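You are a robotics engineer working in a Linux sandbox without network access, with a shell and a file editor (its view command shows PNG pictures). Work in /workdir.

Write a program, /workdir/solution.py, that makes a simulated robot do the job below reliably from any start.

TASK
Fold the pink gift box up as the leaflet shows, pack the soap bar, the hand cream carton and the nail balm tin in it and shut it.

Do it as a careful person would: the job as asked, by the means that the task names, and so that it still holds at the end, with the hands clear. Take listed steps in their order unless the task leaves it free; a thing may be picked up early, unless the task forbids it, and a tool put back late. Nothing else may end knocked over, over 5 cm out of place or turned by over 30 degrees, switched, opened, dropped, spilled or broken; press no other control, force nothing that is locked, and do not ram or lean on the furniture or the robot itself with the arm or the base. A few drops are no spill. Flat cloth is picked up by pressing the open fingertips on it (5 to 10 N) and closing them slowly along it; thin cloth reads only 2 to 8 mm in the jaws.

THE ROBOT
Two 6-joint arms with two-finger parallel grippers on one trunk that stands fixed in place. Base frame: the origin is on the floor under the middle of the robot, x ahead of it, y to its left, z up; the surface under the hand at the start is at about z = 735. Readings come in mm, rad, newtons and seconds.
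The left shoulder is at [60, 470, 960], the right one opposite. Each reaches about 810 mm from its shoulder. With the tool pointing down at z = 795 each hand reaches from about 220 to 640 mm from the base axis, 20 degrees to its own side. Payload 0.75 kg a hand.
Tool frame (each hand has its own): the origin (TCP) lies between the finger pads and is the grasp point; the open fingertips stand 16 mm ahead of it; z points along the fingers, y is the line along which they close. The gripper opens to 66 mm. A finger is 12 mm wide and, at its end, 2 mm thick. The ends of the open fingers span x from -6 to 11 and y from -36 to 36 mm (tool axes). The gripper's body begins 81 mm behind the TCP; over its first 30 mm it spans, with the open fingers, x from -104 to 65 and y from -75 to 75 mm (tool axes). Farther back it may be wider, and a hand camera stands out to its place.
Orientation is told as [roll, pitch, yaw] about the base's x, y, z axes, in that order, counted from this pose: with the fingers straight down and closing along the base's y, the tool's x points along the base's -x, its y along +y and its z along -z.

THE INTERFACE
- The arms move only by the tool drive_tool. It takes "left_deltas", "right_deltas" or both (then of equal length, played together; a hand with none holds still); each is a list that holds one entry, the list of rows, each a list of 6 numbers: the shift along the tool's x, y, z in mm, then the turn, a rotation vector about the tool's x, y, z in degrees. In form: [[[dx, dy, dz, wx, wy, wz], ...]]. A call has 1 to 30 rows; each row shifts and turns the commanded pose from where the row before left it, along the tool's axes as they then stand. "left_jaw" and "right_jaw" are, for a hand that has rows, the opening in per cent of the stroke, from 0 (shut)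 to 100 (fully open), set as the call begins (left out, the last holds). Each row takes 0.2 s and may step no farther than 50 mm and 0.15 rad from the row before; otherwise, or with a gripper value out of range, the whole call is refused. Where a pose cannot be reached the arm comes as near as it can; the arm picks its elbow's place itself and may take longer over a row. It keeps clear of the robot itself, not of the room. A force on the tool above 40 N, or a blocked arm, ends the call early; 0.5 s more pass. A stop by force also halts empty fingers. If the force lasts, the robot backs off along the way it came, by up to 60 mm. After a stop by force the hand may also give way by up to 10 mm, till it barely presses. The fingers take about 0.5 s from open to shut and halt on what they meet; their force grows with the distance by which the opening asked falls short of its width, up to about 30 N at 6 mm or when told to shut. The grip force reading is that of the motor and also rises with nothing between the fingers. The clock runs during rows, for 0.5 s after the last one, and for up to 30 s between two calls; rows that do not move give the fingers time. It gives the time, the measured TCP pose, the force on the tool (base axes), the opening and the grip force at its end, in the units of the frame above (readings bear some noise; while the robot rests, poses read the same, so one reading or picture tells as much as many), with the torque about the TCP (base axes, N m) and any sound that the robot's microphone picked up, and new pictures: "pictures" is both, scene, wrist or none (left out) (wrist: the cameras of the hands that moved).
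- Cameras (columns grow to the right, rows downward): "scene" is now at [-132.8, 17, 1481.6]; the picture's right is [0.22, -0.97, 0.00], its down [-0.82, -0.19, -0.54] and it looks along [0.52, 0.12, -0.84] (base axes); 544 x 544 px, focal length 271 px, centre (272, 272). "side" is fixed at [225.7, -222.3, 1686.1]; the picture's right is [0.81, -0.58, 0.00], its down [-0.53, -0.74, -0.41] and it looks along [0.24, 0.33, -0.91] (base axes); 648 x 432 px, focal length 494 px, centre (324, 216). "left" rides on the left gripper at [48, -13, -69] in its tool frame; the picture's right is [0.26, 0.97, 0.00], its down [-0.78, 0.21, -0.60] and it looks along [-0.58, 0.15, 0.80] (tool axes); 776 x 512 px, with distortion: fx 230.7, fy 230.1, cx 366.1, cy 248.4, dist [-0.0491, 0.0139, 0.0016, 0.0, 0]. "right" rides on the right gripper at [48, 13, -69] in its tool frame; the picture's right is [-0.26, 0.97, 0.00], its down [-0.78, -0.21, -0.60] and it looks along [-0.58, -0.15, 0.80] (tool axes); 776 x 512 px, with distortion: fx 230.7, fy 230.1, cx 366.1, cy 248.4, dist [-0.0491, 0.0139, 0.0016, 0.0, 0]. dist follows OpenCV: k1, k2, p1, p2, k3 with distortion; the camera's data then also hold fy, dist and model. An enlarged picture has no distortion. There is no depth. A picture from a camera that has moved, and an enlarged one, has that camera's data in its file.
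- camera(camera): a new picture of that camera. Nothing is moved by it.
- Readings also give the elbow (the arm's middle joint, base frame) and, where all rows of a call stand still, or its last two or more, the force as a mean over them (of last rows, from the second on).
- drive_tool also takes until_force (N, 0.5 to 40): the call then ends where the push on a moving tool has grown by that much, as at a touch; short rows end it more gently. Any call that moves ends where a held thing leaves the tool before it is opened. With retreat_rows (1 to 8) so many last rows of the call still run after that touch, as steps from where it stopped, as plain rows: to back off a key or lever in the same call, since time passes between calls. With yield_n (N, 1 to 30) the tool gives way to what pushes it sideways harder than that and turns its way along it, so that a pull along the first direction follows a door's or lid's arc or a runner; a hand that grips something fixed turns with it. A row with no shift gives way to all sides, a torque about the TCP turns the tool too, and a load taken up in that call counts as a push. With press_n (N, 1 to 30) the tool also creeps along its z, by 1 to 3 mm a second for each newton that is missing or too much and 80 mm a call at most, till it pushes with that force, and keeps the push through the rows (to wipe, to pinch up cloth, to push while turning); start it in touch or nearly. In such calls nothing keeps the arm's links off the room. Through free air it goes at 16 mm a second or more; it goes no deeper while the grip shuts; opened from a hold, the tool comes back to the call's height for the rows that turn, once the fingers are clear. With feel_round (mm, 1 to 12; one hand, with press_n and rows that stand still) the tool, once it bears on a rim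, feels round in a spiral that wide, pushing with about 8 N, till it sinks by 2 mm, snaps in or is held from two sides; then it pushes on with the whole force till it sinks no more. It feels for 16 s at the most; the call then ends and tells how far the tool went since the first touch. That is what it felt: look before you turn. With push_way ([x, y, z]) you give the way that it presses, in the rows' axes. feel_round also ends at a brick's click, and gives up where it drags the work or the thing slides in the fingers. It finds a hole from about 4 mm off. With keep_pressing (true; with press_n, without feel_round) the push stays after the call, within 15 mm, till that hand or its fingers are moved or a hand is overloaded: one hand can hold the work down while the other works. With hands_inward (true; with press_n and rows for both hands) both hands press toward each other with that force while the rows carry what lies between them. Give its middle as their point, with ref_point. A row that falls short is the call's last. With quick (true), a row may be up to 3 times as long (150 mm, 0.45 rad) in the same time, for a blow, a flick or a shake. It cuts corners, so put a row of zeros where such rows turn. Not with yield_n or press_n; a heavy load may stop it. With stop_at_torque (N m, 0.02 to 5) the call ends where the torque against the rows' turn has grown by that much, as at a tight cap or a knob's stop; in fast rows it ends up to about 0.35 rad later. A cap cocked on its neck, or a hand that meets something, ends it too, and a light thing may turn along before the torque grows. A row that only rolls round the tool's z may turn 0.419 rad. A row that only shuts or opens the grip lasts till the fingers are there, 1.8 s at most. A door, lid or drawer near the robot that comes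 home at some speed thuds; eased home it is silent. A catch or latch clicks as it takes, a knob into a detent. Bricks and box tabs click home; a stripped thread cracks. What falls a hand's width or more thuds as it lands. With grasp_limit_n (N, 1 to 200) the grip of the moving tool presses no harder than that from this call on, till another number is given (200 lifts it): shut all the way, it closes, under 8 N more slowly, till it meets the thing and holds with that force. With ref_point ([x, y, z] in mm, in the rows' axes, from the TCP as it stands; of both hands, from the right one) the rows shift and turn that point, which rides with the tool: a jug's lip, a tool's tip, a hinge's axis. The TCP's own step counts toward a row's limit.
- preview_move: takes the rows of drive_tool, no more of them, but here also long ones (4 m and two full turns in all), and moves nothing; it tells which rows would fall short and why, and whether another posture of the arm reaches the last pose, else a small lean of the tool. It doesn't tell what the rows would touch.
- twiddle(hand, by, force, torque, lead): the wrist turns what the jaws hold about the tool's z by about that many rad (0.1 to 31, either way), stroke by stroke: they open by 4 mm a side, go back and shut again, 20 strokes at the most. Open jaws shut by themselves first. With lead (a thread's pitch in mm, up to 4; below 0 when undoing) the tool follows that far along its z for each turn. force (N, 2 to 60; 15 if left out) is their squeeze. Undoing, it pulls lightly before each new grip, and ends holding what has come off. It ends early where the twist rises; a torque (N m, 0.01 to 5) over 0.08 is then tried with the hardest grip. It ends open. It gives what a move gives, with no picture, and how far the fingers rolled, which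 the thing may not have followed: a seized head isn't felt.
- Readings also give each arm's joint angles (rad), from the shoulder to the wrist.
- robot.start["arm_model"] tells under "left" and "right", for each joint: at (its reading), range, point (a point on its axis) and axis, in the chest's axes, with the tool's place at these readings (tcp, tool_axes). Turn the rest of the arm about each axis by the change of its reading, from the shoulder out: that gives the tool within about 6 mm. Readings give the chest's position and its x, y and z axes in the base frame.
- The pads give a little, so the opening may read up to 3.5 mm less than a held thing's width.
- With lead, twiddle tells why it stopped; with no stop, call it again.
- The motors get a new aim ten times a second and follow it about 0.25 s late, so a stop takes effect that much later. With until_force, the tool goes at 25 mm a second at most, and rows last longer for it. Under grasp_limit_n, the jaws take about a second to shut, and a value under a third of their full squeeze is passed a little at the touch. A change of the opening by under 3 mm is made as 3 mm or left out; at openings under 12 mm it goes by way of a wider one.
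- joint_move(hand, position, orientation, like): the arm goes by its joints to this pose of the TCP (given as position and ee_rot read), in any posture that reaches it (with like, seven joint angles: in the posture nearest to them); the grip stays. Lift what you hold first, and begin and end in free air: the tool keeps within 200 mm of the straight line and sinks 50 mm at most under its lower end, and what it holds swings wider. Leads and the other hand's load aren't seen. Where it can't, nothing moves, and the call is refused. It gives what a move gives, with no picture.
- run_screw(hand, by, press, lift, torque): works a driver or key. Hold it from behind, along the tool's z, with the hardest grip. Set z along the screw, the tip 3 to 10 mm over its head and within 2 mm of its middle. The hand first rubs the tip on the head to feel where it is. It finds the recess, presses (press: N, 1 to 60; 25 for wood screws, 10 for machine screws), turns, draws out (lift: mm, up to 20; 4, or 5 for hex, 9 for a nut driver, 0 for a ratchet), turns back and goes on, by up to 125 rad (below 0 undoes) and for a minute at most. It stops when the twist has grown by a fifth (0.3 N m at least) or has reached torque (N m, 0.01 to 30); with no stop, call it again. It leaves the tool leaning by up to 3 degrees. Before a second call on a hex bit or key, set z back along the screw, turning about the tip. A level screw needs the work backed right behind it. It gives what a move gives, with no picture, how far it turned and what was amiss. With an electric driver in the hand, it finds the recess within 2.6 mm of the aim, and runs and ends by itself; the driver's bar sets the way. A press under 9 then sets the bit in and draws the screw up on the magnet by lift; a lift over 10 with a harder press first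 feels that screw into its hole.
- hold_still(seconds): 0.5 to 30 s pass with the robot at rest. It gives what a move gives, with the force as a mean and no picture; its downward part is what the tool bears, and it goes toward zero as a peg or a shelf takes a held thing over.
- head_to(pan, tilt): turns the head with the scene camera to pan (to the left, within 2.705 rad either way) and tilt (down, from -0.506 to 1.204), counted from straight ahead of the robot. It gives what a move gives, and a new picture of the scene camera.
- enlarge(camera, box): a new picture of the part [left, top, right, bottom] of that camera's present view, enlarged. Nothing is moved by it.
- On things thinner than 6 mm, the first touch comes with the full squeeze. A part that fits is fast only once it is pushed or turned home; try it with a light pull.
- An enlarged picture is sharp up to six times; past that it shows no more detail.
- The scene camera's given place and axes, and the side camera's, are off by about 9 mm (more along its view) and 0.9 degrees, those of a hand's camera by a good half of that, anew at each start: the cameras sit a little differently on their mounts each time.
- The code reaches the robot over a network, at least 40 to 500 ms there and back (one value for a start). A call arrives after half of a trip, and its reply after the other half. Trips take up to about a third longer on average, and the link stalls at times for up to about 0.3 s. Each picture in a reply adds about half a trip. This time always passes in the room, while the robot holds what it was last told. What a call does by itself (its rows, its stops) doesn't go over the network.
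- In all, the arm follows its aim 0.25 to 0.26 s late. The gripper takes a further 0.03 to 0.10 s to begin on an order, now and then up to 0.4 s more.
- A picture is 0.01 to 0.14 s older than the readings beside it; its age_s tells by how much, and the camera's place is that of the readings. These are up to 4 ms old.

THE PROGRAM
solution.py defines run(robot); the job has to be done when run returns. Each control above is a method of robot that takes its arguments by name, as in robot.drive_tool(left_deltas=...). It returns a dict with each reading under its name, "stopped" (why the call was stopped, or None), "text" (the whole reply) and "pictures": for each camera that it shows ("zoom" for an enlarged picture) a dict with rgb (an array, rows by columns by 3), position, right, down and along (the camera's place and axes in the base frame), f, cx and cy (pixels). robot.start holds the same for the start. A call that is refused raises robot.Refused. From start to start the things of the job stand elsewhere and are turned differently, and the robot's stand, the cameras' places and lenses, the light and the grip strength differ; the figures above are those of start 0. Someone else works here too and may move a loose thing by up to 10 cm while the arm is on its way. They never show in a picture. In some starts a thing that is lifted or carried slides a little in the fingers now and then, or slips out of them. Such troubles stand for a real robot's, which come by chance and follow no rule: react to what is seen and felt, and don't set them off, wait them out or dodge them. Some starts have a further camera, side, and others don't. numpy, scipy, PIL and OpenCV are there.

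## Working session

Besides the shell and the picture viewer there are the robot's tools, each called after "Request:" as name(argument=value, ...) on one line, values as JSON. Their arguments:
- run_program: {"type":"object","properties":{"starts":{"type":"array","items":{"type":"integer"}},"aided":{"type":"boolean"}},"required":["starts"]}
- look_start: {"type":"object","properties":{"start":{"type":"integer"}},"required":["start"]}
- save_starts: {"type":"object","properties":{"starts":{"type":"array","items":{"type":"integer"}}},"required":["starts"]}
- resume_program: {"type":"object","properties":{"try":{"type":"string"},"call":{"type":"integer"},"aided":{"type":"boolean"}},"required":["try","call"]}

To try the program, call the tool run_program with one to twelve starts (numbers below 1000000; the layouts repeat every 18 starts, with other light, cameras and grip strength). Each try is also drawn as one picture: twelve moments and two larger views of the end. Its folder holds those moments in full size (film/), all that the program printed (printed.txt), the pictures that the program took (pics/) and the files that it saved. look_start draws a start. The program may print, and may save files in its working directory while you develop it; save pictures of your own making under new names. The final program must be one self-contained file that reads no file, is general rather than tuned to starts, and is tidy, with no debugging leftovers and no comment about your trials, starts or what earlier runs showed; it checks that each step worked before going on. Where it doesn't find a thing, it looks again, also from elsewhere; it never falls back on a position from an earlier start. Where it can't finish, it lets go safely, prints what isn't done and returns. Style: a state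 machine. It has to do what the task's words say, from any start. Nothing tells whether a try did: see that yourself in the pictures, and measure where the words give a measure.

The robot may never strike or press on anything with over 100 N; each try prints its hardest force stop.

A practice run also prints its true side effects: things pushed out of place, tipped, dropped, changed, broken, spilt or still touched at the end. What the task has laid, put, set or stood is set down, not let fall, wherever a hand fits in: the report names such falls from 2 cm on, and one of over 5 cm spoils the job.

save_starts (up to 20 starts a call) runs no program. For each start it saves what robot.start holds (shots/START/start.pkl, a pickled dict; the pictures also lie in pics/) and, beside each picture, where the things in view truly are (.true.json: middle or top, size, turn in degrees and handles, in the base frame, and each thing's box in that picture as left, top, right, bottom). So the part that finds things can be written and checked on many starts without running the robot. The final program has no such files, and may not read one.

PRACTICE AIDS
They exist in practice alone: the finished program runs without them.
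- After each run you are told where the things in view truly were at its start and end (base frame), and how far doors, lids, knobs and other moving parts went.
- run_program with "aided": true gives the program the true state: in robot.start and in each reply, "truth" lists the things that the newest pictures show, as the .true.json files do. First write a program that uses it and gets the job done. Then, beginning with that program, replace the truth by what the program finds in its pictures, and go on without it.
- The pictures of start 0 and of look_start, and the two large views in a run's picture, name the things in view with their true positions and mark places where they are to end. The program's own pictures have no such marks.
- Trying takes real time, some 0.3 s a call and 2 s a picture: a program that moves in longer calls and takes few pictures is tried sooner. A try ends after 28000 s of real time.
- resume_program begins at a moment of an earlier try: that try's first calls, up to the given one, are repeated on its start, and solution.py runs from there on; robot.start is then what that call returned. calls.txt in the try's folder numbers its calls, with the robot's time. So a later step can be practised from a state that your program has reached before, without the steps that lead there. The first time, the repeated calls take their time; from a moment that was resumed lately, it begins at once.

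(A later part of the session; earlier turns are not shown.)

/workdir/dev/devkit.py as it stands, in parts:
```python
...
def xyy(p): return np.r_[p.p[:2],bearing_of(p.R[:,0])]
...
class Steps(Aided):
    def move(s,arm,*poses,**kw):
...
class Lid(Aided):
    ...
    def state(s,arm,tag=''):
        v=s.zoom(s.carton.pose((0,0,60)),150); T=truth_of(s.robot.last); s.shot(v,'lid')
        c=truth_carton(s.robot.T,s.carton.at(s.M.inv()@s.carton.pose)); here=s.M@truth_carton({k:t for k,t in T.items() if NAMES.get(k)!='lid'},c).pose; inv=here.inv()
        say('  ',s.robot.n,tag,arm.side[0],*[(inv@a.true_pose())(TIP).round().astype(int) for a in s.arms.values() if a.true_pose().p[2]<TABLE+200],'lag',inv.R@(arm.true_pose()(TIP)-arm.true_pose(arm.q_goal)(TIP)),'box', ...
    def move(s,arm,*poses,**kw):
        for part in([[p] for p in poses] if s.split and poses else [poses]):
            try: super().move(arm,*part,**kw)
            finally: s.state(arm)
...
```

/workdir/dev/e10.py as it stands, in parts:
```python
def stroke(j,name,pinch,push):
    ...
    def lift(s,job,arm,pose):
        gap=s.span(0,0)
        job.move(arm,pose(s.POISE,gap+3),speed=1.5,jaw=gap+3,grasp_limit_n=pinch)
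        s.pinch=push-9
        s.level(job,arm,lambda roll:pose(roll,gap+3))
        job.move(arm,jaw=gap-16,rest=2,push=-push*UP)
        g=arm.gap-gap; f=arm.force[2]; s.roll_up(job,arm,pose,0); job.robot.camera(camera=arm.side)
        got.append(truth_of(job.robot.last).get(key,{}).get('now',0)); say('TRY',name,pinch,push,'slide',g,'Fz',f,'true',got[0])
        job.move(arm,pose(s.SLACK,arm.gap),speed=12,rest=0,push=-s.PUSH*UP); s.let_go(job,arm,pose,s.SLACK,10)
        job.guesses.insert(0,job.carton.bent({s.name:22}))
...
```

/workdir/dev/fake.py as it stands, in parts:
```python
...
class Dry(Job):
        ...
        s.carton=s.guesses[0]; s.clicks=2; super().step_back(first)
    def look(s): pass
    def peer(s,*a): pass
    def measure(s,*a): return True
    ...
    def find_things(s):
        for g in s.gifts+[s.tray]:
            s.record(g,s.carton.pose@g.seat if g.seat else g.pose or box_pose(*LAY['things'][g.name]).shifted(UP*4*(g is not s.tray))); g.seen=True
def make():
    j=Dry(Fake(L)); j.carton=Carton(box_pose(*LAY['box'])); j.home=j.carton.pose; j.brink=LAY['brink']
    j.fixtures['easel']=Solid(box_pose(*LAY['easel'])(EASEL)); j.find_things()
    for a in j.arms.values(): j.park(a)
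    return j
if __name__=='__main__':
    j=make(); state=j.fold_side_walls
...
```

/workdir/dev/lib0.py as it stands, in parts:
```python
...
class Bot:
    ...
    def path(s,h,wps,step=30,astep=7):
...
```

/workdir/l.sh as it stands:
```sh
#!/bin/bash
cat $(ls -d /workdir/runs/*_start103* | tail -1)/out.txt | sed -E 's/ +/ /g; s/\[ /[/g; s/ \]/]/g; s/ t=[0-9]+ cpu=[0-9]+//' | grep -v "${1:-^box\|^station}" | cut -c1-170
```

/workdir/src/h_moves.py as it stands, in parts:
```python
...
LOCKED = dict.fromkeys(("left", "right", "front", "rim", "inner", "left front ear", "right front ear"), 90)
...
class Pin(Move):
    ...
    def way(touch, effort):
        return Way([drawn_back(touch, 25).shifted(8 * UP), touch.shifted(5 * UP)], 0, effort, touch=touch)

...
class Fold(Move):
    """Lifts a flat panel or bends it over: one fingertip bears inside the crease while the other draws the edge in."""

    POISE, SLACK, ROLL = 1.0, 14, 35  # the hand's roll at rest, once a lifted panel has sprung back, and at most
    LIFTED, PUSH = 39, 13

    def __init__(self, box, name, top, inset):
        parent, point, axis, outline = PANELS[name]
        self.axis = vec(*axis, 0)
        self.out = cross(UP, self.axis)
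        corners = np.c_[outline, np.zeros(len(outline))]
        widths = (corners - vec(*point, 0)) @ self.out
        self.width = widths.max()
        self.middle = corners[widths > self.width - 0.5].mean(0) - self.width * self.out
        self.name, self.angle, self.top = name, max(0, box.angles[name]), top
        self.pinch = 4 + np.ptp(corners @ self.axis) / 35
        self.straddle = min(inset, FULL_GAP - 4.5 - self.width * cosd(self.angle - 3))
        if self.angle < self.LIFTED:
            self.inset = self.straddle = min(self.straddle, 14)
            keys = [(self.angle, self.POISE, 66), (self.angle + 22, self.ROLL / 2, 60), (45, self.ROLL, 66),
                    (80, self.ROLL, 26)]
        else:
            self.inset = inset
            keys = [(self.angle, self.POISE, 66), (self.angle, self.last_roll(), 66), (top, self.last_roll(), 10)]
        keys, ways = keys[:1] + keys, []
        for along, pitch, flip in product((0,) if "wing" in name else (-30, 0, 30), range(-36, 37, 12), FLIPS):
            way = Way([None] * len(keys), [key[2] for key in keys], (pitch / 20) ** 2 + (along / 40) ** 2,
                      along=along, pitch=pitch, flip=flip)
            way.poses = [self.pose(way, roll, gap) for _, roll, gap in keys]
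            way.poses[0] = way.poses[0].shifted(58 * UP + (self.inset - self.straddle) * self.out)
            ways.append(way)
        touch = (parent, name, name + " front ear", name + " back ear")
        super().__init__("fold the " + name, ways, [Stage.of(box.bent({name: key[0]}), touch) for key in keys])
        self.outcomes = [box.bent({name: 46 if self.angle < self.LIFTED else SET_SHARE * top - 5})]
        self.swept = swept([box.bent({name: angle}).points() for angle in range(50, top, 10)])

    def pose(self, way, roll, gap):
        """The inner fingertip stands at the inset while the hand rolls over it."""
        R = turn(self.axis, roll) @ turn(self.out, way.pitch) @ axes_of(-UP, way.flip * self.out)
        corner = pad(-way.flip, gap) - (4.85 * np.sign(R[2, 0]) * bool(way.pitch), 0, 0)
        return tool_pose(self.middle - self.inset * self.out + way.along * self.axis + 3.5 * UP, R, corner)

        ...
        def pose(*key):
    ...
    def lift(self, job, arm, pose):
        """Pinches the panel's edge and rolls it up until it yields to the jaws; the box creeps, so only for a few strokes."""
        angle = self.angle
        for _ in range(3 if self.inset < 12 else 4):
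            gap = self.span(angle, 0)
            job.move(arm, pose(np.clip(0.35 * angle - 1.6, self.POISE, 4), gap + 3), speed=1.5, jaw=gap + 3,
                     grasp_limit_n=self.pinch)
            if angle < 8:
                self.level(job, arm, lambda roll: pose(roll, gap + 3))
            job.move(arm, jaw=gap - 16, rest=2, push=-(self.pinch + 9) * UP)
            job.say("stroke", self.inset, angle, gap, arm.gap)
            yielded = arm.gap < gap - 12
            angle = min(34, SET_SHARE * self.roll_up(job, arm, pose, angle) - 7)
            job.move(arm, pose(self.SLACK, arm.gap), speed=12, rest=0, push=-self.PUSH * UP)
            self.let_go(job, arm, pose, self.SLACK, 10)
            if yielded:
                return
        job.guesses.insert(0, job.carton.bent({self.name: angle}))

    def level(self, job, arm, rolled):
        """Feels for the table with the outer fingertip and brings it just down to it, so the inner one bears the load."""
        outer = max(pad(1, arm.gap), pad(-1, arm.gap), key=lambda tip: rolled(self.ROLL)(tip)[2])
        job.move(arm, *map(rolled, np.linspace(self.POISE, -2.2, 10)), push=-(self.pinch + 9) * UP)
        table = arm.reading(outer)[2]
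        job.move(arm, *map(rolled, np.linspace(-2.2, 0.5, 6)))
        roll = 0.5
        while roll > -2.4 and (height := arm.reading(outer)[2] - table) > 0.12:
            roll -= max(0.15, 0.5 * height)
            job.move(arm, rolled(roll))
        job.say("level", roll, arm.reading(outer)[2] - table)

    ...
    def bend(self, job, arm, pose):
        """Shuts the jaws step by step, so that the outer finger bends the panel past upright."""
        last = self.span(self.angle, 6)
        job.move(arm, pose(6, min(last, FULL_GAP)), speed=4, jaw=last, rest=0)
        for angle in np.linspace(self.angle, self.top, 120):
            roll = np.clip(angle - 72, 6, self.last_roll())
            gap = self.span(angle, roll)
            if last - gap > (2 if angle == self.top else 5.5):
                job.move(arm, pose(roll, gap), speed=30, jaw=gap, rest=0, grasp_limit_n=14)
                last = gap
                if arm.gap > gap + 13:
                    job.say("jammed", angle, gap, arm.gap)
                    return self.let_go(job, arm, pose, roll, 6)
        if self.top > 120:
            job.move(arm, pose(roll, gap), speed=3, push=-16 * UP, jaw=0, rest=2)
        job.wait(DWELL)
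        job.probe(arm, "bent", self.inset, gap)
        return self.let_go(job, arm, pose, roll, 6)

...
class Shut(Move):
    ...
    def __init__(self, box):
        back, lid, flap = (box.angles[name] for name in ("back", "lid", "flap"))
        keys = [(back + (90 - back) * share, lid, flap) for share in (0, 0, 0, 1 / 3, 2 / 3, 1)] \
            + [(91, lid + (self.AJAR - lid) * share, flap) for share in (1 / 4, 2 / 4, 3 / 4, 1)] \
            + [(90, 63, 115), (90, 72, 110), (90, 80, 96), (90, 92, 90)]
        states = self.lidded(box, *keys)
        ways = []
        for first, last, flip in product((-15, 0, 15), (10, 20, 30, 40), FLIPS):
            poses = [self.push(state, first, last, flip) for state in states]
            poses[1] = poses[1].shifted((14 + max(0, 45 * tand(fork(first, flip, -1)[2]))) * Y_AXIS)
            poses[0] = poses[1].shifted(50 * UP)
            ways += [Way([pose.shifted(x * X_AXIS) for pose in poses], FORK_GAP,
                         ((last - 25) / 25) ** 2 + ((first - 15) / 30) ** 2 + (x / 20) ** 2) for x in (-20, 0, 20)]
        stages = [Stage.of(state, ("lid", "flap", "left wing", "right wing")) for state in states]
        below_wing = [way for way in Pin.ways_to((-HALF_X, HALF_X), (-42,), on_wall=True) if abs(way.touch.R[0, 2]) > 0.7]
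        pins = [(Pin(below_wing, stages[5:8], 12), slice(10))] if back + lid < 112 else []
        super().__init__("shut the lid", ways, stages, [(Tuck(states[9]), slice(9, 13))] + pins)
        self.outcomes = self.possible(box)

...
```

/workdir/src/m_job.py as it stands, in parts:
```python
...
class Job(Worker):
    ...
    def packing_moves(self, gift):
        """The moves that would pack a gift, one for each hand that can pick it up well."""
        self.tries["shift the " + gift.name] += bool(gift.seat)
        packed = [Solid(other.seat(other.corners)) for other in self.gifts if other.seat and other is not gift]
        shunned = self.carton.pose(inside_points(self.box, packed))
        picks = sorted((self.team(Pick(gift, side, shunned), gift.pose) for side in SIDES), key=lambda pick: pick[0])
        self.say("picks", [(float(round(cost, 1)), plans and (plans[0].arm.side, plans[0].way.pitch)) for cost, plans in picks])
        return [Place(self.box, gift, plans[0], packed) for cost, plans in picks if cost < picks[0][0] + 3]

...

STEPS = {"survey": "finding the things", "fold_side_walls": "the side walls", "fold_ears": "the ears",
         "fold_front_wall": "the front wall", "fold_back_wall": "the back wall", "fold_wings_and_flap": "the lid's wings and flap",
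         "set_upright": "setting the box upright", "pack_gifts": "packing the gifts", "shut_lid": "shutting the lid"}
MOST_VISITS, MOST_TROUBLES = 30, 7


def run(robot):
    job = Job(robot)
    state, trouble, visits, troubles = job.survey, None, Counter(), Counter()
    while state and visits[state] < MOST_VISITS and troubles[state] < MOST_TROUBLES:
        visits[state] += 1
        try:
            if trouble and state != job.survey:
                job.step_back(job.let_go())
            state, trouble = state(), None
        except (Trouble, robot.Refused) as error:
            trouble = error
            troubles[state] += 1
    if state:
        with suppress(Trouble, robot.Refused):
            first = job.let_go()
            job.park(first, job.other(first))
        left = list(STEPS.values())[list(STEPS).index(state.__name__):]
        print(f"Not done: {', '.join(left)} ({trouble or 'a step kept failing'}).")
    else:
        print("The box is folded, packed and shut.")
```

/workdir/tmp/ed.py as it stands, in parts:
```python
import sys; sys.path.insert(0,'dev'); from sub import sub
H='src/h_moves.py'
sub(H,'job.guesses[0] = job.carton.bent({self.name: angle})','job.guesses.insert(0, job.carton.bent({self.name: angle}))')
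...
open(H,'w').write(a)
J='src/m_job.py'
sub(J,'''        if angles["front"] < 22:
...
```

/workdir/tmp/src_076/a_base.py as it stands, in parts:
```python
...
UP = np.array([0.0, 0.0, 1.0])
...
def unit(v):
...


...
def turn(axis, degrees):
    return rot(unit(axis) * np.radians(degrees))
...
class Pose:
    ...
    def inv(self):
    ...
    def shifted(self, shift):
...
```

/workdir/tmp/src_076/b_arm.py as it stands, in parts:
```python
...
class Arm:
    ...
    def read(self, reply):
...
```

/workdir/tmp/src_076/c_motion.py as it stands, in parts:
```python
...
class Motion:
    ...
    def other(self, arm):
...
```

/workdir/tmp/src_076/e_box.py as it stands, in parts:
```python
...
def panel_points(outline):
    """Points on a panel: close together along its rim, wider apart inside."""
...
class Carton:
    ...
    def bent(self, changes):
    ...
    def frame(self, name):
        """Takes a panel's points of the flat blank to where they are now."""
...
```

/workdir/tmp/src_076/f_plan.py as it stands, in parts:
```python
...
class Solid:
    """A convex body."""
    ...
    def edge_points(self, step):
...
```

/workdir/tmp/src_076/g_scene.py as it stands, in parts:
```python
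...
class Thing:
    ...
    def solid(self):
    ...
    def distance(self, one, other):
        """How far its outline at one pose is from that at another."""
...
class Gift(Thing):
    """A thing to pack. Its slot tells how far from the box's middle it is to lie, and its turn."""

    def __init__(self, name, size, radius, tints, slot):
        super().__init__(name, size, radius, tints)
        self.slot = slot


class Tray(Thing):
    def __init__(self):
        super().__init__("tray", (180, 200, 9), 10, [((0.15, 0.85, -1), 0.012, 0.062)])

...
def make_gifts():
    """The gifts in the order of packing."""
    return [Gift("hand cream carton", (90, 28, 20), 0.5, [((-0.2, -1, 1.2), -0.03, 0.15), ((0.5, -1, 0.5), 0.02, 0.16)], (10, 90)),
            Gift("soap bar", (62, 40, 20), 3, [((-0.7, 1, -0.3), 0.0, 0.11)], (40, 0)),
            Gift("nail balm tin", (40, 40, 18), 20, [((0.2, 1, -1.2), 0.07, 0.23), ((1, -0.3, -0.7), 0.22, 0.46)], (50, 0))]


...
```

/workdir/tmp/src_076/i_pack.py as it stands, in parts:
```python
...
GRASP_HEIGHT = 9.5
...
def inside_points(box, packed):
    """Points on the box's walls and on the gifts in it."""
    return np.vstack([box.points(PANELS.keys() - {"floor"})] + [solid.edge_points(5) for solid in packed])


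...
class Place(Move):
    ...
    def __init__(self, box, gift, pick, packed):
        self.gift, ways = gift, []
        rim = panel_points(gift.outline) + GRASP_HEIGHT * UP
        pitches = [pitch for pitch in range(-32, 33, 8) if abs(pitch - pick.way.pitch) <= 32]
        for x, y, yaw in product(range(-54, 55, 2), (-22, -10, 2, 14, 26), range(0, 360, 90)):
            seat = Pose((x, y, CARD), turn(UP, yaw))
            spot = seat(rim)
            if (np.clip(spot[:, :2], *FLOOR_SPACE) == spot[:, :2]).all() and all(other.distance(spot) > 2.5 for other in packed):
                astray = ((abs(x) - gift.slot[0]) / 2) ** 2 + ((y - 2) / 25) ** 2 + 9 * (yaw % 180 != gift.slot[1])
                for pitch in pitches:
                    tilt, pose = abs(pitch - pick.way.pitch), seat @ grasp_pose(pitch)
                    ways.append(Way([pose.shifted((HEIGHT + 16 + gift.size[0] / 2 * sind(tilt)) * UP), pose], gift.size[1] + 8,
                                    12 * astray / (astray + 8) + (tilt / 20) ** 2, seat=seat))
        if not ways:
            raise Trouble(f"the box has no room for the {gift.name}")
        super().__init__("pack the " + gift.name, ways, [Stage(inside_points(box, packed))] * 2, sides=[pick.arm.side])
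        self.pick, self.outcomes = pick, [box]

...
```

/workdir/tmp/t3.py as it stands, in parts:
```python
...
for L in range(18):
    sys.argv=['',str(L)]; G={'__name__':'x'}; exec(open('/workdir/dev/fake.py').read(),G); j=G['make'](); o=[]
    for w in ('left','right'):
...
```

Request:
run_program(starts=[63,73,97], aided=true)

```text
start 63: the program ran to its end; ended at 165 s after 89 calls; force stops 0; side effects: none; picture: runs/082_start63/film.png
truly, at the start (base frame, mm): pink gift box middle [354.0, 65.0, 736.0], turned -58.0 degrees; soap bar middle [428.0, -264.0, 749.0], turned -79.0 degrees; pink gift box inside top [355.0, 66.0, 737.0], turned -58.0 degrees; hand cream carton middle [480.0, -347.0, 749.0], turned 3.0 degrees; nail balm tin middle [518.0, -256.0, 748.0], turned -85.0 degrees; pink gift box front wall middle [281.0, 19.0, 736.0], turned to -0.0 degrees (shut 90.0, open 0.0); pink gift box right side middle [414.0, -30.0, 736.0], turned to -0.0 degrees (shut 90.0, open 0.0); pink gift box wall top middle [257.0, 4.0, 736.0], turned to -0.0 degrees (shut 90.0, open 0.0); pink gift box right front ear middle [340.0, -76.0, 736.0], turned to -0.0 degrees (shut 90.0, open 0.0); pink gift box back wall middle [427.0, 110.0, 736.0], turned to -0.0 degrees (shut 90.0, open 0.0); pink gift box inner wall middle [234.0, -10.0, 736.0], turned to -0.0 degrees (shut 90.0, open 0.0); gift goods tray middle [476.0, -296.0, 739.0], turned -85.0 degrees; pink gift box right back ear middle [485.0, 15.0, 736.0], turned to 0.0 degrees (shut 90.0, open 0.0); pink gift box left side middle [295.0, 160.0, 736.0], turned to -0.0 degrees (shut 90.0, open 0.0); pink gift box left front ear middle [221.0, 114.0, 736.0], turned to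 -0.0 degrees (shut 90.0, open 0.0); pink gift box left back ear middle [367.0, 205.0, 736.0], turned to 0.0 degrees (shut 90.0, open 0.0)
truly, at the end (base frame, mm): pink gift box middle [350.0, 60.0, 736.0], turned -57.0 degrees; soap bar middle [428.0, -264.0, 749.0], turned -79.0 degrees; pink gift box inside top [351.0, 61.0, 737.0], turned -57.0 degrees; hand cream carton middle [480.0, -347.0, 749.0], turned 3.0 degrees; nail balm tin middle [518.0, -256.0, 748.0], turned -85.0 degrees; gift goods tray middle [476.0, -296.0, 739.0], turned -85.0 degrees; pink gift box left lid wing middle [439.0, 238.0, 736.0], turned to 0.1 degrees (shut 90.0, open 0.0); pink gift box left back ear middle [361.0, 200.0, 736.0], turned to 0.0 degrees (shut 90.0, open 0.0); pink gift box left side middle [289.0, 155.0, 736.0], turned to 0.0 degrees (shut 90.0, open 0.0); pink gift box lid middle [491.0, 151.0, 736.0], turned to 0.0 degrees (shut 90.0, open 0.0); pink gift box lid flap middle [556.0, 192.0, 743.0], turned to 19.2 degrees (shut 90.0, open 0.0); pink gift box back wall middle [422.0, 107.0, 736.0], turned to -0.0 degrees (shut 90.0, open 0.0); pink gift box left front ear middle [217.0, 108.0, 736.0], turned to 0.0 degrees (shut 90.0, open 0.0); pink gift box right front ear middle [337.0, -80.0, 736.0], turned to 0.0 degrees (shut 90.0, open 0.0)
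truly, parts that move: pink gift box front wall turns from 90 (shut) to 0 (open) degrees: -0 at the start, -0 to -0 on the way, 0 at the end; pink gift box right side turns from 90 (shut) to 0 (open) degrees: -0 at the start, -0 to -0 on the way, 0 at the end; pink gift box wall top turns from 90 (shut) to 0 (open) degrees: -0 at the start, -0 to -0 on the way, -0 at the end; pink gift box right front ear turns from 90 (shut) to 0 (open) degrees: -0 at the start, -0 to -0 on the way, 0 at the end; pink gift box back wall turns from 90 (shut) to 0 (open) degrees: -0 at the start, -0.1 to -0 on the way, -0 at the end; pink gift box inner wall turns from 90 (shut) to 0 (open) degrees: -0 at the start, -0 to -0 on the way, -0 at the end; pink gift box right back ear turns from 90 (shut) to 0 (open) degrees: 0 at the start, 0 to 0 on the way, 0 at the end; pink gift box left side turns from 90 (shut) to 0 (open) degrees: -0 at the start, -0 to -0 on the way, 0 at the end

start 73: the program ran to its end; ended at 210 s after 106 calls; force stops 0; side effects: none; picture: runs/082_start73/film.png
truly, at the start (base frame, mm): pink gift box middle [359.0, 99.0, 736.0], turned -65.0 degrees; soap bar middle [534.0, -245.0, 749.0], turned -14.0 degrees; pink gift box inside top [360.0, 100.0, 737.0], turned -65.0 degrees; hand cream carton middle [632.0, -233.0, 749.0], turned 68.0 degrees; nail balm tin middle [565.0, -161.0, 748.0], turned -20.0 degrees; pink gift box back wall middle [437.0, 135.0, 736.0], turned to -0.0 degrees (shut 90.0, open 0.0); pink gift box right side middle [406.0, -3.0, 736.0], turned to -0.0 degrees (shut 90.0, open 0.0); pink gift box right back ear middle [483.0, 33.0, 736.0], turned to 0.0 degrees (shut 90.0, open 0.0); pink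 gift box left side middle [312.0, 201.0, 736.0], turned to -0.0 degrees (shut 90.0, open 0.0); pink gift box left back ear middle [389.0, 236.0, 736.0], turned to 0.0 degrees (shut 90.0, open 0.0); pink gift box lid middle [511.0, 170.0, 736.0], turned to -0.0 degrees (shut 90.0, open 0.0); pink gift box front wall middle [281.0, 63.0, 736.0], turned to -0.0 degrees (shut 90.0, open 0.0); pink gift box wall top middle [256.0, 51.0, 736.0], turned to -0.0 degrees (shut 90.0, open 0.0); pink gift box right lid wing middle [557.0, 79.0, 736.0], turned to 0.0 degrees (shut 90.0, open 0.0); pink gift box left lid wing middle [471.0, 263.0, 736.0], turned to 0.0 degrees (shut 90.0, open 0.0); pink gift box right front ear middle [328.0, -39.0, 736.0], turned to -0.0 degrees (shut 90.0, open 0.0)
truly, at the end (base frame, mm): pink gift box middle [352.0, 96.0, 736.0], turned -63.0 degrees; soap bar middle [534.0, -245.0, 749.0], turned -14.0 degrees; pink gift box inside top [353.0, 96.0, 737.0], turned -63.0 degrees; hand cream carton middle [632.0, -233.0, 749.0], turned 68.0 degrees; nail balm tin middle [565.0, -161.0, 748.0], turned -20.0 degrees; pink gift box left back ear middle [376.0, 234.0, 736.0], turned to -0.0 degrees (shut 90.0, open 0.0); pink gift box left lid wing middle [457.0, 264.0, 736.0], turned to 0.1 degrees (shut 90.0, open 0.0); pink gift box left side middle [301.0, 196.0, 736.0], turned to 0.0 degrees (shut 90.0, open 0.0); pink gift box left front ear middle [224.0, 156.0, 736.0], turned to 0.0 degrees (shut 90.0, open 0.0); pink gift box back wall middle [428.0, 135.0, 736.0], turned to -0.0 degrees (shut 90.0, open 0.0); pink gift box lid middle [501.0, 172.0, 736.0], turned to 0.0 degrees (shut 90.0, open 0.0); pink gift box lid flap middle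 [568.0, 207.0, 746.0], turned to 25.7 degrees (shut 90.0, open 0.0); gift goods tray middle [583.0, -215.0, 739.0], turned -20.0 degrees; gift box leaflet middle [717.0, 299.0, 868.0], turned -66.0 degrees
truly, parts that move: pink gift box back wall turns from 90 (shut) to 0 (open) degrees: -0 at the start, -0.1 to -0 on the way, -0 at the end; pink gift box right side turns from 90 (shut) to 0 (open) degrees: -0 at the start, -0 to -0 on the way, 0 at the end; pink gift box right back ear turns from 90 (shut) to 0 (open) degrees: 0 at the start, 0 to 0 on the way, 0 at the end; pink gift box left side turns from 90 (shut) to 0 (open) degrees: -0 at the start, -0 to -0 on the way, 0 at the end; pink gift box left back ear turns from 90 (shut) to 0 (open) degrees: 0 at the start, 0 to 0 on the way, -0 at the end; pink gift box lid turns from 90 (shut) to 0 (open) degrees: -0 at the start, -0 to -0 on the way, 0 at the end; pink gift box front wall turns from 90 (shut) to 0 (open) degrees: -0 at the start, -0 to -0 on the way, 0 at the end; pink gift box wall top turns from 90 (shut) to 0 (open) degrees: -0 at the start, -0 to -0 on the way, -0 at the end

start 97: the program ran to its end; ended at 193 s after 112 calls; force stops 0; side effects: none; picture: runs/082_start97/film.png
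truly, at the start (base frame, mm): pink gift box middle [329.0, 217.0, 736.0], turned -31.0 degrees; soap bar middle [606.0, 38.0, 749.0], turned 174.0 degrees; pink gift box inside top [330.0, 218.0, 737.0], turned -31.0 degrees; hand cream carton middle [510.0, 13.0, 749.0], turned -104.0 degrees; nail balm tin middle [587.0, -50.0, 748.0], turned 168.0 degrees; pink gift box back wall middle [373.0, 291.0, 736.0], turned to -0.0 degrees (shut 90.0, open 0.0); pink gift box lid middle [415.0, 362.0, 736.0], turned to -0.0 degrees (shut 90.0, open 0.0); pink gift box right front ear middle [381.0, 86.0, 736.0], turned to -0.0 degrees (shut 90.0, open 0.0); pink gift box right back ear middle [469.0, 234.0, 736.0], turned to 0.0 degrees (shut 90.0, open 0.0); pink gift box left back ear middle [276.0, 347.0, 736.0], turned to 0.0 degrees (shut 90.0, open 0.0); pink gift box right side middle [426.0, 160.0, 736.0], turned to -0.0 degrees (shut 90.0, open 0.0); pink gift box inner wall middle [257.0, 95.0, 736.0], turned to -0.0 degrees (shut 90.0, open 0.0); pink gift box right lid wing middle [504.0, 313.0, 736.0], turned to 0.0 degrees (shut 90.0, open 0.0); pink gift box left side middle [233.0, 275.0, 736.0], turned to -0.0 degrees (shut 90.0, open 0.0); pink gift box left lid wing middle [329.0, 416.0, 736.0], turned to 0.0 degrees (shut 90.0, open 0.0); pink gift box wall top middle [271.0, 119.0, 736.0], turned to -0.0 degrees (shut 90.0, open 0.0)
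truly, at the end (base frame, mm): pink gift box middle [323.0, 207.0, 736.0], turned -29.0 degrees; soap bar middle [606.0, 38.0, 749.0], turned 174.0 degrees; pink gift box inside top [323.0, 208.0, 737.0], turned -29.0 degrees; hand cream carton middle [510.0, 13.0, 749.0], turned -104.0 degrees; nail balm tin middle [587.0, -50.0, 748.0], turned 168.0 degrees; pink gift box left lid wing middle [317.0, 406.0, 736.0], turned to 0.1 degrees (shut 90.0, open 0.0); pink gift box lid middle [404.0, 353.0, 736.0], turned to 0.0 degrees (shut 90.0, open 0.0); pink gift box lid flap middle [442.0, 421.0, 739.0], turned to 8.2 degrees (shut 90.0, open 0.0); pink gift box left back ear middle [266.0, 335.0, 736.0], turned to -0.0 degrees (shut 90.0, open 0.0); pink gift box back wall middle [364.0, 282.0, 736.0], turned to -0.0 degrees (shut 90.0, open 0.0); pink gift box left side middle [225.0, 261.0, 736.0], turned to 0.0 degrees (shut 90.0, open 0.0); pink gift box right lid wing middle [495.0, 307.0, 736.0], turned to 0.1 degrees (shut 90.0, open 0.0); pink gift box right back ear middle [462.0, 227.0, 736.0], turned to 0.0 degrees (shut 90.0, open 0.0); pink gift box left front ear middle [183.0, 185.0, 736.0], turned to 0.0 degrees (shut 90.0, open 0.0); pink gift box right side middle [421.0, 152.0, 736.0], turned to 0.0 degrees (shut 90.0, open 0.0); gift box leaflet middle [680.0, 427.0, 868.0], turned -53.0 degrees
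truly, parts that move: pink gift box back wall turns from 90 (shut) to 0 (open) degrees: -0 at the start, -0 to -0 on the way, -0 at the end; pink gift box lid turns from 90 (shut) to 0 (open) degrees: -0 at the start, -0 to -0 on the way, 0 at the end; pink gift box right front ear turns from 90 (shut) to 0 (open) degrees: -0 at the start, -0 to -0 on the way, -0 at the end; pink gift box right back ear turns from 90 (shut) to 0 (open) degrees: 0 at the start, 0 to 0 on the way, 0 at the end; pink gift box left back ear turns from 90 (shut) to 0 (open) degrees: 0 at the start, 0 to 0 on the way, -0 at the end; pink gift box right side turns from 90 (shut) to 0 (open) degrees: -0 at the start, -0 to -0 on the way, 0 at the end; pink gift box inner wall turns from 90 (shut) to 0 (open) degrees: -0 at the start, -0 to -0 on the way, -0 at the end; pink gift box right lid wing turns from 90 (shut) to 0 (open) degrees: 0 at the start, 0 to 0.1 on the way, 0.1 at the end
```

```bash
cd /workdir; for s in 63 73 97; do echo "== $s"; grep -v "^cal\|^\[\|search\|scene\|costs" runs/082_start$s/out.txt | sed -E 's/ +/ /g; s/t=[0-9]+ cpu=[0-9]+//' | cut -c1-130; done
```

```text
== 63
 -> moved [ 0.1 0.2 -0. ] 0.96 | err [ 0.1 0.2 -0. ] 
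 60  fold the flap left 1.3 {'along': 0, 'pitch': -12, 'flip': 1} [ 5 243 5] [0.2 0. ]
level -1.5 0.0
TRY flap 10.5 17.5 slide -3.6 Fz 28.9 true 42.6
 -> moved [ 1.6 -6. 0.5] 0.96 fla=19 | err [ 0.4 0.2 -0.1] 
== 73
 -> moved [ 0.1 0.3 -0. ] 0.96 | err [ 0.1 0.3 -0. ] 
 50  fold the flap left 2.0 {'along': 0, 'pitch': -12, 'flip': 1} [ 5 243 5] [0.2 0. ]
level -0.9 -0.1
TRY flap 10.5 17.5 slide 2.3 Fz 22.2 true 10.4
 -> moved [-0.3 -1.1 0.9] 0.95 fla=12 | err [-0.1 -0. -0. ] 
 77  fold the flap left 1.8 {'along': 0, 'pitch': -12, 'flip': 1} [ 5 243 5] [0.2 0. ]
level -1.2 0.0
TRY flap 13 19 slide -2.4 Fz 23.4 true 51.9
 -> moved [-0.1 -7.5 1.3] 0.93 fla=26 | err [0.2 0. 0.1] 
== 97
 -> moved [ 0.2 0. -0. ] 0.96 | err [ 0.2 0. -0. ] 
 50  fold the flap left 0.8 {'along': 0, 'pitch': 0, 'flip': 1} [ 0 243 4] [0. 0.]
level -1.9 0.0
TRY flap 10.5 17.5 slide -1.4 Fz 18.4 true 1.0
 -> moved [-1.3 -3. 0.8] 0.96 | err [0.4 0.5 0.1] 
 80  fold the flap left 0.8 {'along': 0, 'pitch': 0, 'flip': 1} [ 0 243 4] [0. 0.]
level -2.2 -0.4
TRY flap 13 19 slide -2.3 Fz 22.7 true 8.2
 -> moved [ 1.2 -9.1 0.8] 0.97 fla=7 | err [ 0.1 0.8 -0.1] 
```

```bash
cd /workdir && python3 - <<'E'
import sys
sys.path.insert(0,'dev'); from sub import sub
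f='src/h_moves.py'
sub(f,'''        self.pinch = 4 + np.ptp(corners @ self.axis) / 35
''','''        self.pinch = 2 + 2.45 * np.ptp(corners @ self.axis) / self.width
''')
sub(f,'''        """Pinches the panel's edge and rolls it up until it yields to the jaws; the box creeps, so only for a few strokes."""
        angle = self.angle
''','''        """Pinches the panel's edge and rolls it up until it yields to the jaws; the box creeps, so only for a few strokes.

        An edge that has slipped off before is pinched harder."""
        angle, pinch = self.angle, min(self.FIRM, self.pinch + 2 * min(2, job.tries["lift the " + self.name]))
        job.tries["lift the " + self.name] += angle < 15
        push = -(12 + 0.55 * pinch) * UP
''')
sub(f,'''                     grasp_limit_n=self.pinch)
            if angle < 8:
                self.level(job, arm, lambda roll: pose(roll, gap + 3))
            job.move(arm, jaw=gap - 16, rest=2, push=-(self.pinch + 9) * UP)
''','''                     grasp_limit_n=pinch)
            if angle < 8:
                self.level(job, arm, lambda roll: pose(roll, gap + 3), push)
            job.move(arm, jaw=gap - 16, rest=2, push=push)
''')
sub(f,'def level(self, job, arm, rolled):','def level(self, job, arm, rolled, push):')
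sub(f,'np.linspace(self.POISE, -2.2, 10)), push=-(self.pinch + 9) * UP)','np.linspace(self.POISE, -2.2, 10)), push=push)')
sub(f,'    LIFTED, PUSH = 39, 13\n','    LIFTED, PUSH, FIRM = 39, 13, 14\n')
sub(f,'jaw=gap, rest=0, grasp_limit_n=14)','jaw=gap, rest=0, grasp_limit_n=self.FIRM)')
f='src/m_job.py'
sub(f,'''STEPS = {"survey": "finding the things", "fold_side_walls": "the side walls", "fold_ears": "the ears",
         "fold_front_wall": "the front wall", "fold_back_wall": "the back wall", "fold_wings_and_flap": "the lid's wings and flap",
         "set_upright": "setting the box upright", "pack_gifts": "packing the gifts", "shut_lid": "shutting the lid"}
MOST_VISITS, MOST_TROUBLES = 30, 7
''','''# For each state: what it does, and how often it may be entered.
STEPS = {"survey": ("finding the things", 4), "fold_side_walls": ("the side walls", 24), "fold_ears": ("the ears", 20),
         "fold_front_wall": ("the front wall", 20), "fold_back_wall": ("the back wall", 14),
         "fold_wings_and_flap": ("the lid's wings and flap", 30), "set_upright": ("setting the box upright", 10),
         "pack_gifts": ("packing the gifts", 26), "shut_lid": ("shutting the lid", 7)}
MOST_TROUBLES = 7
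''')
sub(f,'visits[state] < MOST_VISITS and','visits[state] < STEPS[state.__name__][1] and')
sub(f,'left = list(STEPS.values())[list(STEPS).index(state.__name__):]','left = [what for what, _ in STEPS.values()][list(STEPS).index(state.__name__):]')
sub('dev/fake.py','    def look(s): pass\n','    def look(s): s.carton=(s.guesses or [s.carton])[0]\n')
E
grep -n "pinch" src/*.py | cut -c1-170; sed -n '/def lift/,/def level/p' src/h_moves.py; cat src/j_track.py
```

```text
src/h_moves.py:109:        self.pinch = 2 + 2.45 * np.ptp(corners @ self.axis) / self.width
src/h_moves.py:166:        An edge that has slipped off before is pinched harder."""
src/h_moves.py:167:        angle, pinch = self.angle, min(self.FIRM, self.pinch + 2 * min(2, job.tries["lift the " + self.name]))
src/h_moves.py:169:        push = -(12 + 0.55 * pinch) * UP
src/h_moves.py:173:                     grasp_limit_n=pinch)
src/h_moves.py:199:        """Rolls the hand, and with it the pinched edge, over the inner fingertip; gives the panel's new angle."""
src/h_moves.py:416:        job.probe(arm, "pinched")
    def lift(self, job, arm, pose):
        """Pinches the panel's edge and rolls it up until it yields to the jaws; the box creeps, so only for a few strokes.

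        An edge that has slipped off before is pinched harder."""
        angle, pinch = self.angle, min(self.FIRM, self.pinch + 2 * min(2, job.tries["lift the " + self.name]))
        job.tries["lift the " + self.name] += angle < 15
        push = -(12 + 0.55 * pinch) * UP
        for _ in range(3 if self.inset < 12 else 4):
            gap = self.span(angle, 0)
            job.move(arm, pose(np.clip(0.35 * angle - 1.6, self.POISE, 4), gap + 3), speed=1.5, jaw=gap + 3,
                     grasp_limit_n=pinch)
            if angle < 8:
                self.level(job, arm, lambda roll: pose(roll, gap + 3), push)
            job.move(arm, jaw=gap - 16, rest=2, push=push)
            job.say("stroke", self.inset, angle, gap, arm.gap)
            yielded = arm.gap < gap - 12
            angle = min(34, SET_SHARE * self.roll_up(job, arm, pose, angle) - 7)
            job.move(arm, pose(self.SLACK, arm.gap), speed=12, rest=0, push=-self.PUSH * UP)
            self.let_go(job, arm, pose, self.SLACK, 10)
            if yielded:
                return
        job.guesses.insert(0, job.carton.bent({self.name: angle}))

    def level(self, job, arm, rolled, push):


# ---------------------------------------------------------------- following the box in the pictures

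def edge_samples(name):
    """Points on a panel's cut edges and on its own crease, each with a step onward and one outward, and which lie on the crease."""
    points, directions = outline_samples(np.array(PANELS[name][3], float))

    def on_crease(panel):
        _, point, axis, outline = PANELS[panel]
        along = np.array(outline) @ axis
        return (np.abs((points - point) @ axis[::-1]) < 0.1) & (along.min() < points @ axis) & (points @ axis < along.max())
    own = ~np.any([on_crease(child) & (PANELS[child][0] == name) for child in PANELS], axis=0)
    samples = np.stack([points, points + directions, points + directions[:, ::-1] * (1, -1) * ~on_crease(name)[:, None]], 1)
    return np.pad(samples[own], ((0, 0), (0, 0), (0, 1))), on_crease(name)[own]


EDGE_SAMPLES = {name: edge_samples(name) for name in PANELS if name != "floor"}
FACE_SAMPLES = {name: points[(points[:, :2] @ PANEL_EDGES[name][:, :2].T + PANEL_EDGES[name][:, 2] < -4).all(1)][::2]
                for name, points in PANEL_POINTS.items()}
CREASES = [name for name in PANELS if name not in ("floor", "inner")]


def with_crease(carton, name, angle):
    """The rim's two creases count as one, and a box that lies on its back rocks with the back crease."""
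    if name == "rim":
        return curled(carton, carton.angles["front"], min(angle, 180))
    angle = min(angle, 90) if name == "back" else angle
    return carton.bent({"floor": angle, name: angle} if name == "back" and carton.angles["floor"] else {name: angle})


def crease_of(carton, name):
    return carton.angles[name] + (name == "rim") * carton.angles["inner"]


class Belief:
    """What is known before looking: the first guess is expected, and creases are loose where guesses differ or after a mishap."""

    def __init__(self, guesses, mishap):
        self.expected = guesses[0]
        self.loose = [name for name in CREASES if mishap or np.ptp([crease_of(guess, name) for guess in guesses]) > 1]

    def creases(self, carton):
        """The creases worth measuring: not those that were never bent, nor those that the tabs hold."""
        angles = carton.angles
        return [name for name in CREASES if not (angles["front"] == 90 and name in LOCKED)
                and (name in self.loose or angles[PANELS[name][0] if "ear" in name else name] > 8)]

    def favour(self, carton):
        """A loose crease is likeliest as expected, and else rather low; the others have hardly moved."""
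        total = 0.0
        for name in CREASES:
            angle = crease_of(carton, name)
            off = angle - crease_of(self.expected, name)
            total += 5 * np.exp(-(off / 12) ** 2) - angle / 25 if name in self.loose else -1.5 * np.log1p((off / 6) ** 2)
        return total


class Tracker:
    """Fits the box's place and creases to the edges and the pink of one picture."""

    def __init__(self, view, bulks):
        self.view, self.eye, self.balls = view, view.pose.p, np.vstack(bulks) - view.pose.p
        logs = np.log(view.smooth + 50)
        down, right = np.gradient(logs, axis=(0, 1))
        tensor = cv2.GaussianBlur(np.dstack([(down * down).sum(2), (right * down).sum(2), (right * right).sum(2)]), (0, 0), 0.8)
        energy = tensor[..., 0] + tensor[..., 2] + 1e-9
        step, ridge = (cv2.morphologyEx(image, cv2.MORPH_TOPHAT, np.ones((5, 5))) for image in (np.sqrt(energy), logs[..., 1]))
        low, high = np.percentile(view.pink, (25, 93))
        self.sharp = np.dstack([tensor * (step / (step + 0.015) / energy)[..., None], ridge ** 2 / (ridge ** 2 + 0.008)])
        self.soft = 2 * cv2.GaussianBlur(self.sharp, (0, 0), 3)
        self.pink = np.float32(np.clip((view.pink - low) / (high - low) / 0.25 - 1, 0, 1))

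    def unhidden(self, points):
        """Which points are in the picture and behind neither the platform nor an arm."""
        rays = points - self.eye
        over_deck = self.eye[0] + rays[:, 0] * np.minimum(1, (DECK - self.eye[2]) / rays[:, 2])
        along = unit(rays) @ self.balls.T
        behind = (self.balls ** 2).sum(1) - along ** 2 < (np.resize(RADII, len(self.balls)) + 6) ** 2
        return self.view.shows(points) & (over_deck > DECK_FRONT + 6) & ~behind.any(1)

    def edges(self, carton):
        """Points along all edges, on the card's face that is toward the camera or else on top of it."""
        edges = []
        for name, (samples, _) in EDGE_SAMPLES.items():
            frame = carton.frame(name)
            facing = np.clip(4 * unit(self.eye - frame(samples[0, 0])) @ frame.R[:, 2], -1, 1)
            sideways = 1 - np.maximum(0, (samples[:, 2:] - samples[:, :1]) @ frame.R[2])
            edges.append(frame(samples + facing * sideways[..., None] * CARD / 2 * UP))
        return np.vstack(edges)

    def visible(self, carton, edges):
        seen = np.concatenate([~on_crease | (carton.angles[name] > 25) for name, (_, on_crease) in EDGE_SAMPLES.items()])
        return seen & carton.unhidden(edges[:, 0], self.eye) & self.unhidden(edges[:, 0])

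    def features(self, carton):
        """The points on edges and on faces that the camera should see."""
        edges = self.edges(carton)
        faces = np.vstack([carton.frame(name)(points) for name, points in FACE_SAMPLES.items()])
        return edges[self.visible(carton, edges)], faces[self.unhidden(faces)]

    @staticmethod
    def sample(image, uv):
        return cv2.remap(image, np.float32(uv - 0.5).reshape(-1, uv.shape[-2], 2), None, cv2.INTER_LINEAR)

    def along(self, edges, image, offsets=0):
        """How clearly the picture has these edges; a cut edge that faces up shows as a bright line."""
        uv = self.view.project(edges[..., :2, :])
        x, y = np.moveaxis(unit(uv[..., 1, :] - uv[..., 0, :] + 1e-9), -1, 0)
        yy, xy, xx, ridge = np.moveaxis(self.sample(image, uv[..., 0, :] + offsets), -1, 0)
        return yy * x * x - 2 * xy * x * y + xx * y * y + ridge * np.maximum(0, edges[..., 2, 2] - edges[..., 0, 2])

    def support(self, edges, faces, image):
        return self.along(edges, image), self.sample(self.pink, self.view.project(faces))

    def score(self, carton):
        edges, faces = self.features(carton)
        if min(len(edges), len(faces)) < 5:
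            return -np.inf
        lines, pinks = self.support(edges, faces, self.sharp)
        seen = unit(edges[:, 0] - self.eye) * np.linalg.norm(carton.pose.p - self.eye)
        crowd = np.maximum(0, 1 - cdist(seen, seen) / 5).sum(1)
        return ((lines - 0.2) / crowd).sum() + 0.3 * (pinks - 1).sum()

    def agreement(self, carton):
        """The share of the expected edges that the picture shows."""
        edges, faces = self.features(carton)
        return (self.support(edges, faces, self.sharp)[0] > 0.35).mean() if min(len(edges), len(faces)) > 20 else 0.0

    def slide(self, carton, reach=24, step=4):
        """The best place on a grid of shifts and turns; a turn counts by its way 150 mm from the middle."""
        edges, faces = self.features(carton)
        steps = np.arange(-reach, reach + 1, step)
        shifts, best = np.array(list(product(steps, steps, [0]))), (-np.inf, Pose())
        for way in steps if min(len(edges), len(faces)) > 20 else ():
            spin = pivot(edges[:, 0].mean(0), UP, np.degrees(way / 150))
            lines, pinks = self.support(spin(edges[::3]) + shifts[:, None, None], spin(faces[::5]) + shifts[:, None], self.soft)
            scores = lines.mean(1) + 0.3 * pinks.mean(1)
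            best = max(best, (scores.max(), spin.shifted(shifts[scores.argmax()])), key=lambda fit: fit[0])
        return carton.at(best[1] @ carton.pose)

    def best(self, cartons, belief):
        return max(cartons, key=lambda carton: self.score(carton) + belief.favour(carton))

    def bend(self, carton, name, reach, belief):
        """The box with the best angle of one crease."""
        angles = crease_of(carton, name) + np.arange(-reach, reach + 1, 2)
        angles = [angle for angle in angles if -30 * ("ear" in name) <= angle <= 180] + [crease_of(belief.expected, name)]
        return self.best([with_crease(carton, name, angle) for angle in angles], belief)

    def refine(self, carton, creases):
        """Moves the box and the given creases together until its edges lie on the nearest ones of the picture."""
        def changed(x):
            moved = carton.at(carton.pose.nudged(vec(x[0], x[1], 0, 0, 0, x[2] / 150)))
            for name, turned in zip(creases, x[3:]):
                moved = with_crease(moved, name, crease_of(carton, name) + turned)
            return moved
        x = np.zeros(3 + len(creases))
        for radius in (6, 3, 2):
            edges = self.edges(changed(x))
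            seen, uv = self.visible(changed(x), edges), self.view.project(edges)
            normals, offsets = unit(uv[:, 1] - uv[:, 0] + 1e-9)[:, ::-1] * (1, -1), np.arange(-radius - 0.5, radius + 0.6, 0.5)
            strength, shift = steepest(self.along(edges[:, None], self.sharp, offsets[:, None] * normals[:, None]), offsets)
            seen, targets = seen & (strength > 0.3), uv[:, 0] + shift[:, None] * normals

            def misfit(x):
                across = ((self.view.project(self.edges(changed(x))[:, 0]) - targets) * normals).sum(1)
                return np.r_[across[seen], x[:3] / 30, np.tile(x[3:] / 10, 8)]
            x = least_squares(misfit, x, loss="cauchy", f_scale=radius / 3, max_nfev=6).x
        return changed(x)

    def fit(self, guess, belief):
        """The box near a guess, though its loose creases may stand at any angle."""
        creases = belief.creases(guess)
        carton = max((self.refine(start, []) for start in (self.slide(guess), guess)), key=self.score)
        for name in creases:
            carton = self.bend(carton, name, 70, belief) if name in belief.loose else carton
        carton = self.refine(carton, creases)
        for name in creases:
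            carton = self.bend(carton, name, 14, belief)
        return self.refine(carton, [])

    def locate(self, guesses, belief):
        """The best fit near any guess. The front wall's crease and its rim's can stand in for each other, so all pairs are tried."""
        carton = self.best([self.fit(guess, belief) for guess in guesses], belief)
        if carton.angles["front"] > 83:
            return carton.bent(LOCKED)  # only the tabs can hold it that steep
        if "rim" not in belief.loose:
            return carton
        pairs = sorted((self.bend(curled(carton, front, 56), "rim", 56, belief) for front in range(20, 60, 2)), key=self.score)
        return self.best([carton] + [self.refine(pair, ["front", "rim"]) for pair in pairs[-4:]], belief)
```

```bash
cd /workdir && python3 - <<'E'
import sys
sys.path.insert(0,'dev'); from sub import sub
f='src/g_scene.py'
sub(f,'''    """A thing to pack. Its slot tells how far from the box's middle it is to lie, and its turn."""''','''    """A thing to pack. Its slot tells where along the box it is to lie, and its turn; all slots may be mirrored together."""''')
sub(f,'[((-0.7, 1, -0.3), 0.0, 0.11)], (40, 0))','[((-0.7, 1, -0.3), 0.0, 0.11)], (-40, 0))')
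sub(f,'''        self.slot = slot
''','''        self.slot = slot

    def seated(self):
        """Its body in the box frame."""
        return Solid(self.seat(self.corners))
''')
f='src/i_pack.py'
sub(f,'[solid.edge_points(5) for solid in packed]','[gift.seated().edge_points(5) for gift in packed]')
sub(f,'''        rim = panel_points(gift.outline) + GRASP_HEIGHT * UP
''','''        rim, others = panel_points(gift.outline) + GRASP_HEIGHT * UP, [other.seated() for other in packed]
        slots = gift.slot[0] * np.sign([other.seat.p[0] * other.slot[0] for other in packed] or [1, -1])
''')
sub(f,'for other in packed):\n                astray = ((abs(x) - gift.slot[0]) / 2) ** 2','for other in others):\n                astray = (np.abs(x - slots).min() / 2) ** 2')
sub('src/m_job.py','packed = [Solid(other.seat(other.corners)) for other in self.gifts if','packed = [other for other in self.gifts if')
E
cat > tmp/x19.py <<'E'
import sys; L=sys.argv[1]; sys.argv=['x',L]
src=open('/workdir/dev/fake.py').read().replace("if __name__=='__main__':","if 0:"); exec(src)
Dry.report=lambda s,plans:print('  ',plans[0].move.what,plans[0].arm.side,round(plans[0].cost+plans[0].tightness,1),*( [xyy(plans[0].way.seat)] if hasattr(plans[0].way,'seat') else []),end=';')
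for near in(2,1):
    j=make(); j.carton=j.carton.bent({**LOCKED,'left back ear':87,'right back ear':87,'back':35,'left wing':95,'right wing':95,'flap':62})
    c,o=j.gifts[0],j.gifts[near]
    d=unit((o.pose.p-c.pose.p)*(1,1,0))
    while o.solid().distance(c.solid().edge_points(2))>3: c.pose=c.pose.shifted(d)
    j.find_things(); st=j.pack_gifts; print(L,'near',o.name,end=': ')
    try:
        for _ in range(8):
            st=st()
            if st!=j.pack_gifts: break
    except Trouble as e: print('TROUBLE',e)
    print()
E
export OMP_NUM_THREADS=1; for L in 3 7; do (timeout 500 python3 tmp/x19.py $L > tmp/o$L.txt 2>&1 &) ; done; sleep 100; cat tmp/o3.txt tmp/o7.txt
```

```text
3 near nail balm tin:    pack the hand cream carton right 0.2 [10.  2. 90.];   pack the soap bar right 0.7 [-40.   2.   0.];   pack the nail balm tin right 0.2 [50.  2.  0.];
3 near soap bar:    pack the hand cream carton right 0.5 [ 10.   2. -90.];   pack the soap bar right 0.7 [-40.   2.   0.];   pack the nail balm tin right 0.2 [50.  2.  0.];
7 near nail balm tin:    pack the hand cream carton left 1.2 [ 10.   2. -90.];   move the box left 0.0;   pack the soap bar left 1.3 [-40.   2. 180.];   move the box left 0.0;   pack the nail balm tin right 1.2 [ 50.   2. 180.];
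7 near soap bar:    move the box left 0.0;   pack the hand cream carton right 2.1 [ 10.   2. -90.];   pack the soap bar left 2.8 [-40.   2.   0.];   move the box left 0.0;   pack the nail balm tin right 1.2 [ 50.   2. 180.];
```

```bash
cd /workdir && python3 - <<'E'
import sys
sys.path.insert(0,'dev'); from sub import sub
sub('tmp/x19.py',"    d=unit(","    c.pose=c.pose.shifted(c.pose.R[:,0]*(c.pose.inv()(o.pose.p)[0]))\n    d=unit(")
E
export OMP_NUM_THREADS=1; for L in 3 7; do timeout 500 python3 tmp/x19.py $L > tmp/o$L.txt 2>&1 & done; wait; cat tmp/o3.txt tmp/o7.txt;  for L in 13 16; do timeout 500 python3 tmp/x19.py $L > tmp/o$L.txt 2>&1 & done; wait; cat tmp/o13.txt tmp/o16.txt
```

```text
3 near nail balm tin:    pack the soap bar right 0.1 [ 40.   2. 180.];   pack the nail balm tin right 0.9 [-50.   2.   0.];TROUBLE no hand can pack the hand cream carton

3 near soap bar:    pack the soap bar right 0.1 [ 40.   2. 180.];   pack the hand cream carton right 5.3 [-8.  2. 90.];   pack the nail balm tin right 1.5 [-50.   2.   0.];
7 near nail balm tin:    pack the soap bar left 2.3 [40.  2.  0.];   move the box left 0.0;   move the box left 0.0;   pack the nail balm tin right 0.5 [-50.   2.   0.];TROUBLE no hand can pack the hand cream carton

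7 near soap bar:    pack the soap bar left 2.9 [40.  2.  0.];   pack the hand cream carton left 5.3 [ -8.   2. -90.];   move the box left 0.0;   pack the nail balm tin right 1.3 [-50.   2. 180.];
13 near nail balm tin:    pack the soap bar right 1.8 [40.  2.  0.];   move the box left 0.1;   pack the nail balm tin right 0.6 [-50.   2.   0.];TROUBLE no hand can pack the hand cream carton

13 near soap bar:    pack the soap bar right 1.8 [40.  2.  0.];   pack the hand cream carton left 5.5 [ -8.   2. -90.];   pack the nail balm tin left 2.5 [-50.  14. 180.];
16 near nail balm tin:    pack the soap bar left 0.2 [-40.   2.   0.];   pack the nail balm tin left 3.2 [ 50.   2. 180.];TROUBLE no hand can pack the hand cream carton

16 near soap bar:    pack the soap bar left 0.2 [-40.   2.   0.];   move the box left 0.0;   pack the hand cream carton right 9.6 [  8.   2. -90.];   pack the nail balm tin left 1.7 [50.  2.  0.];
```

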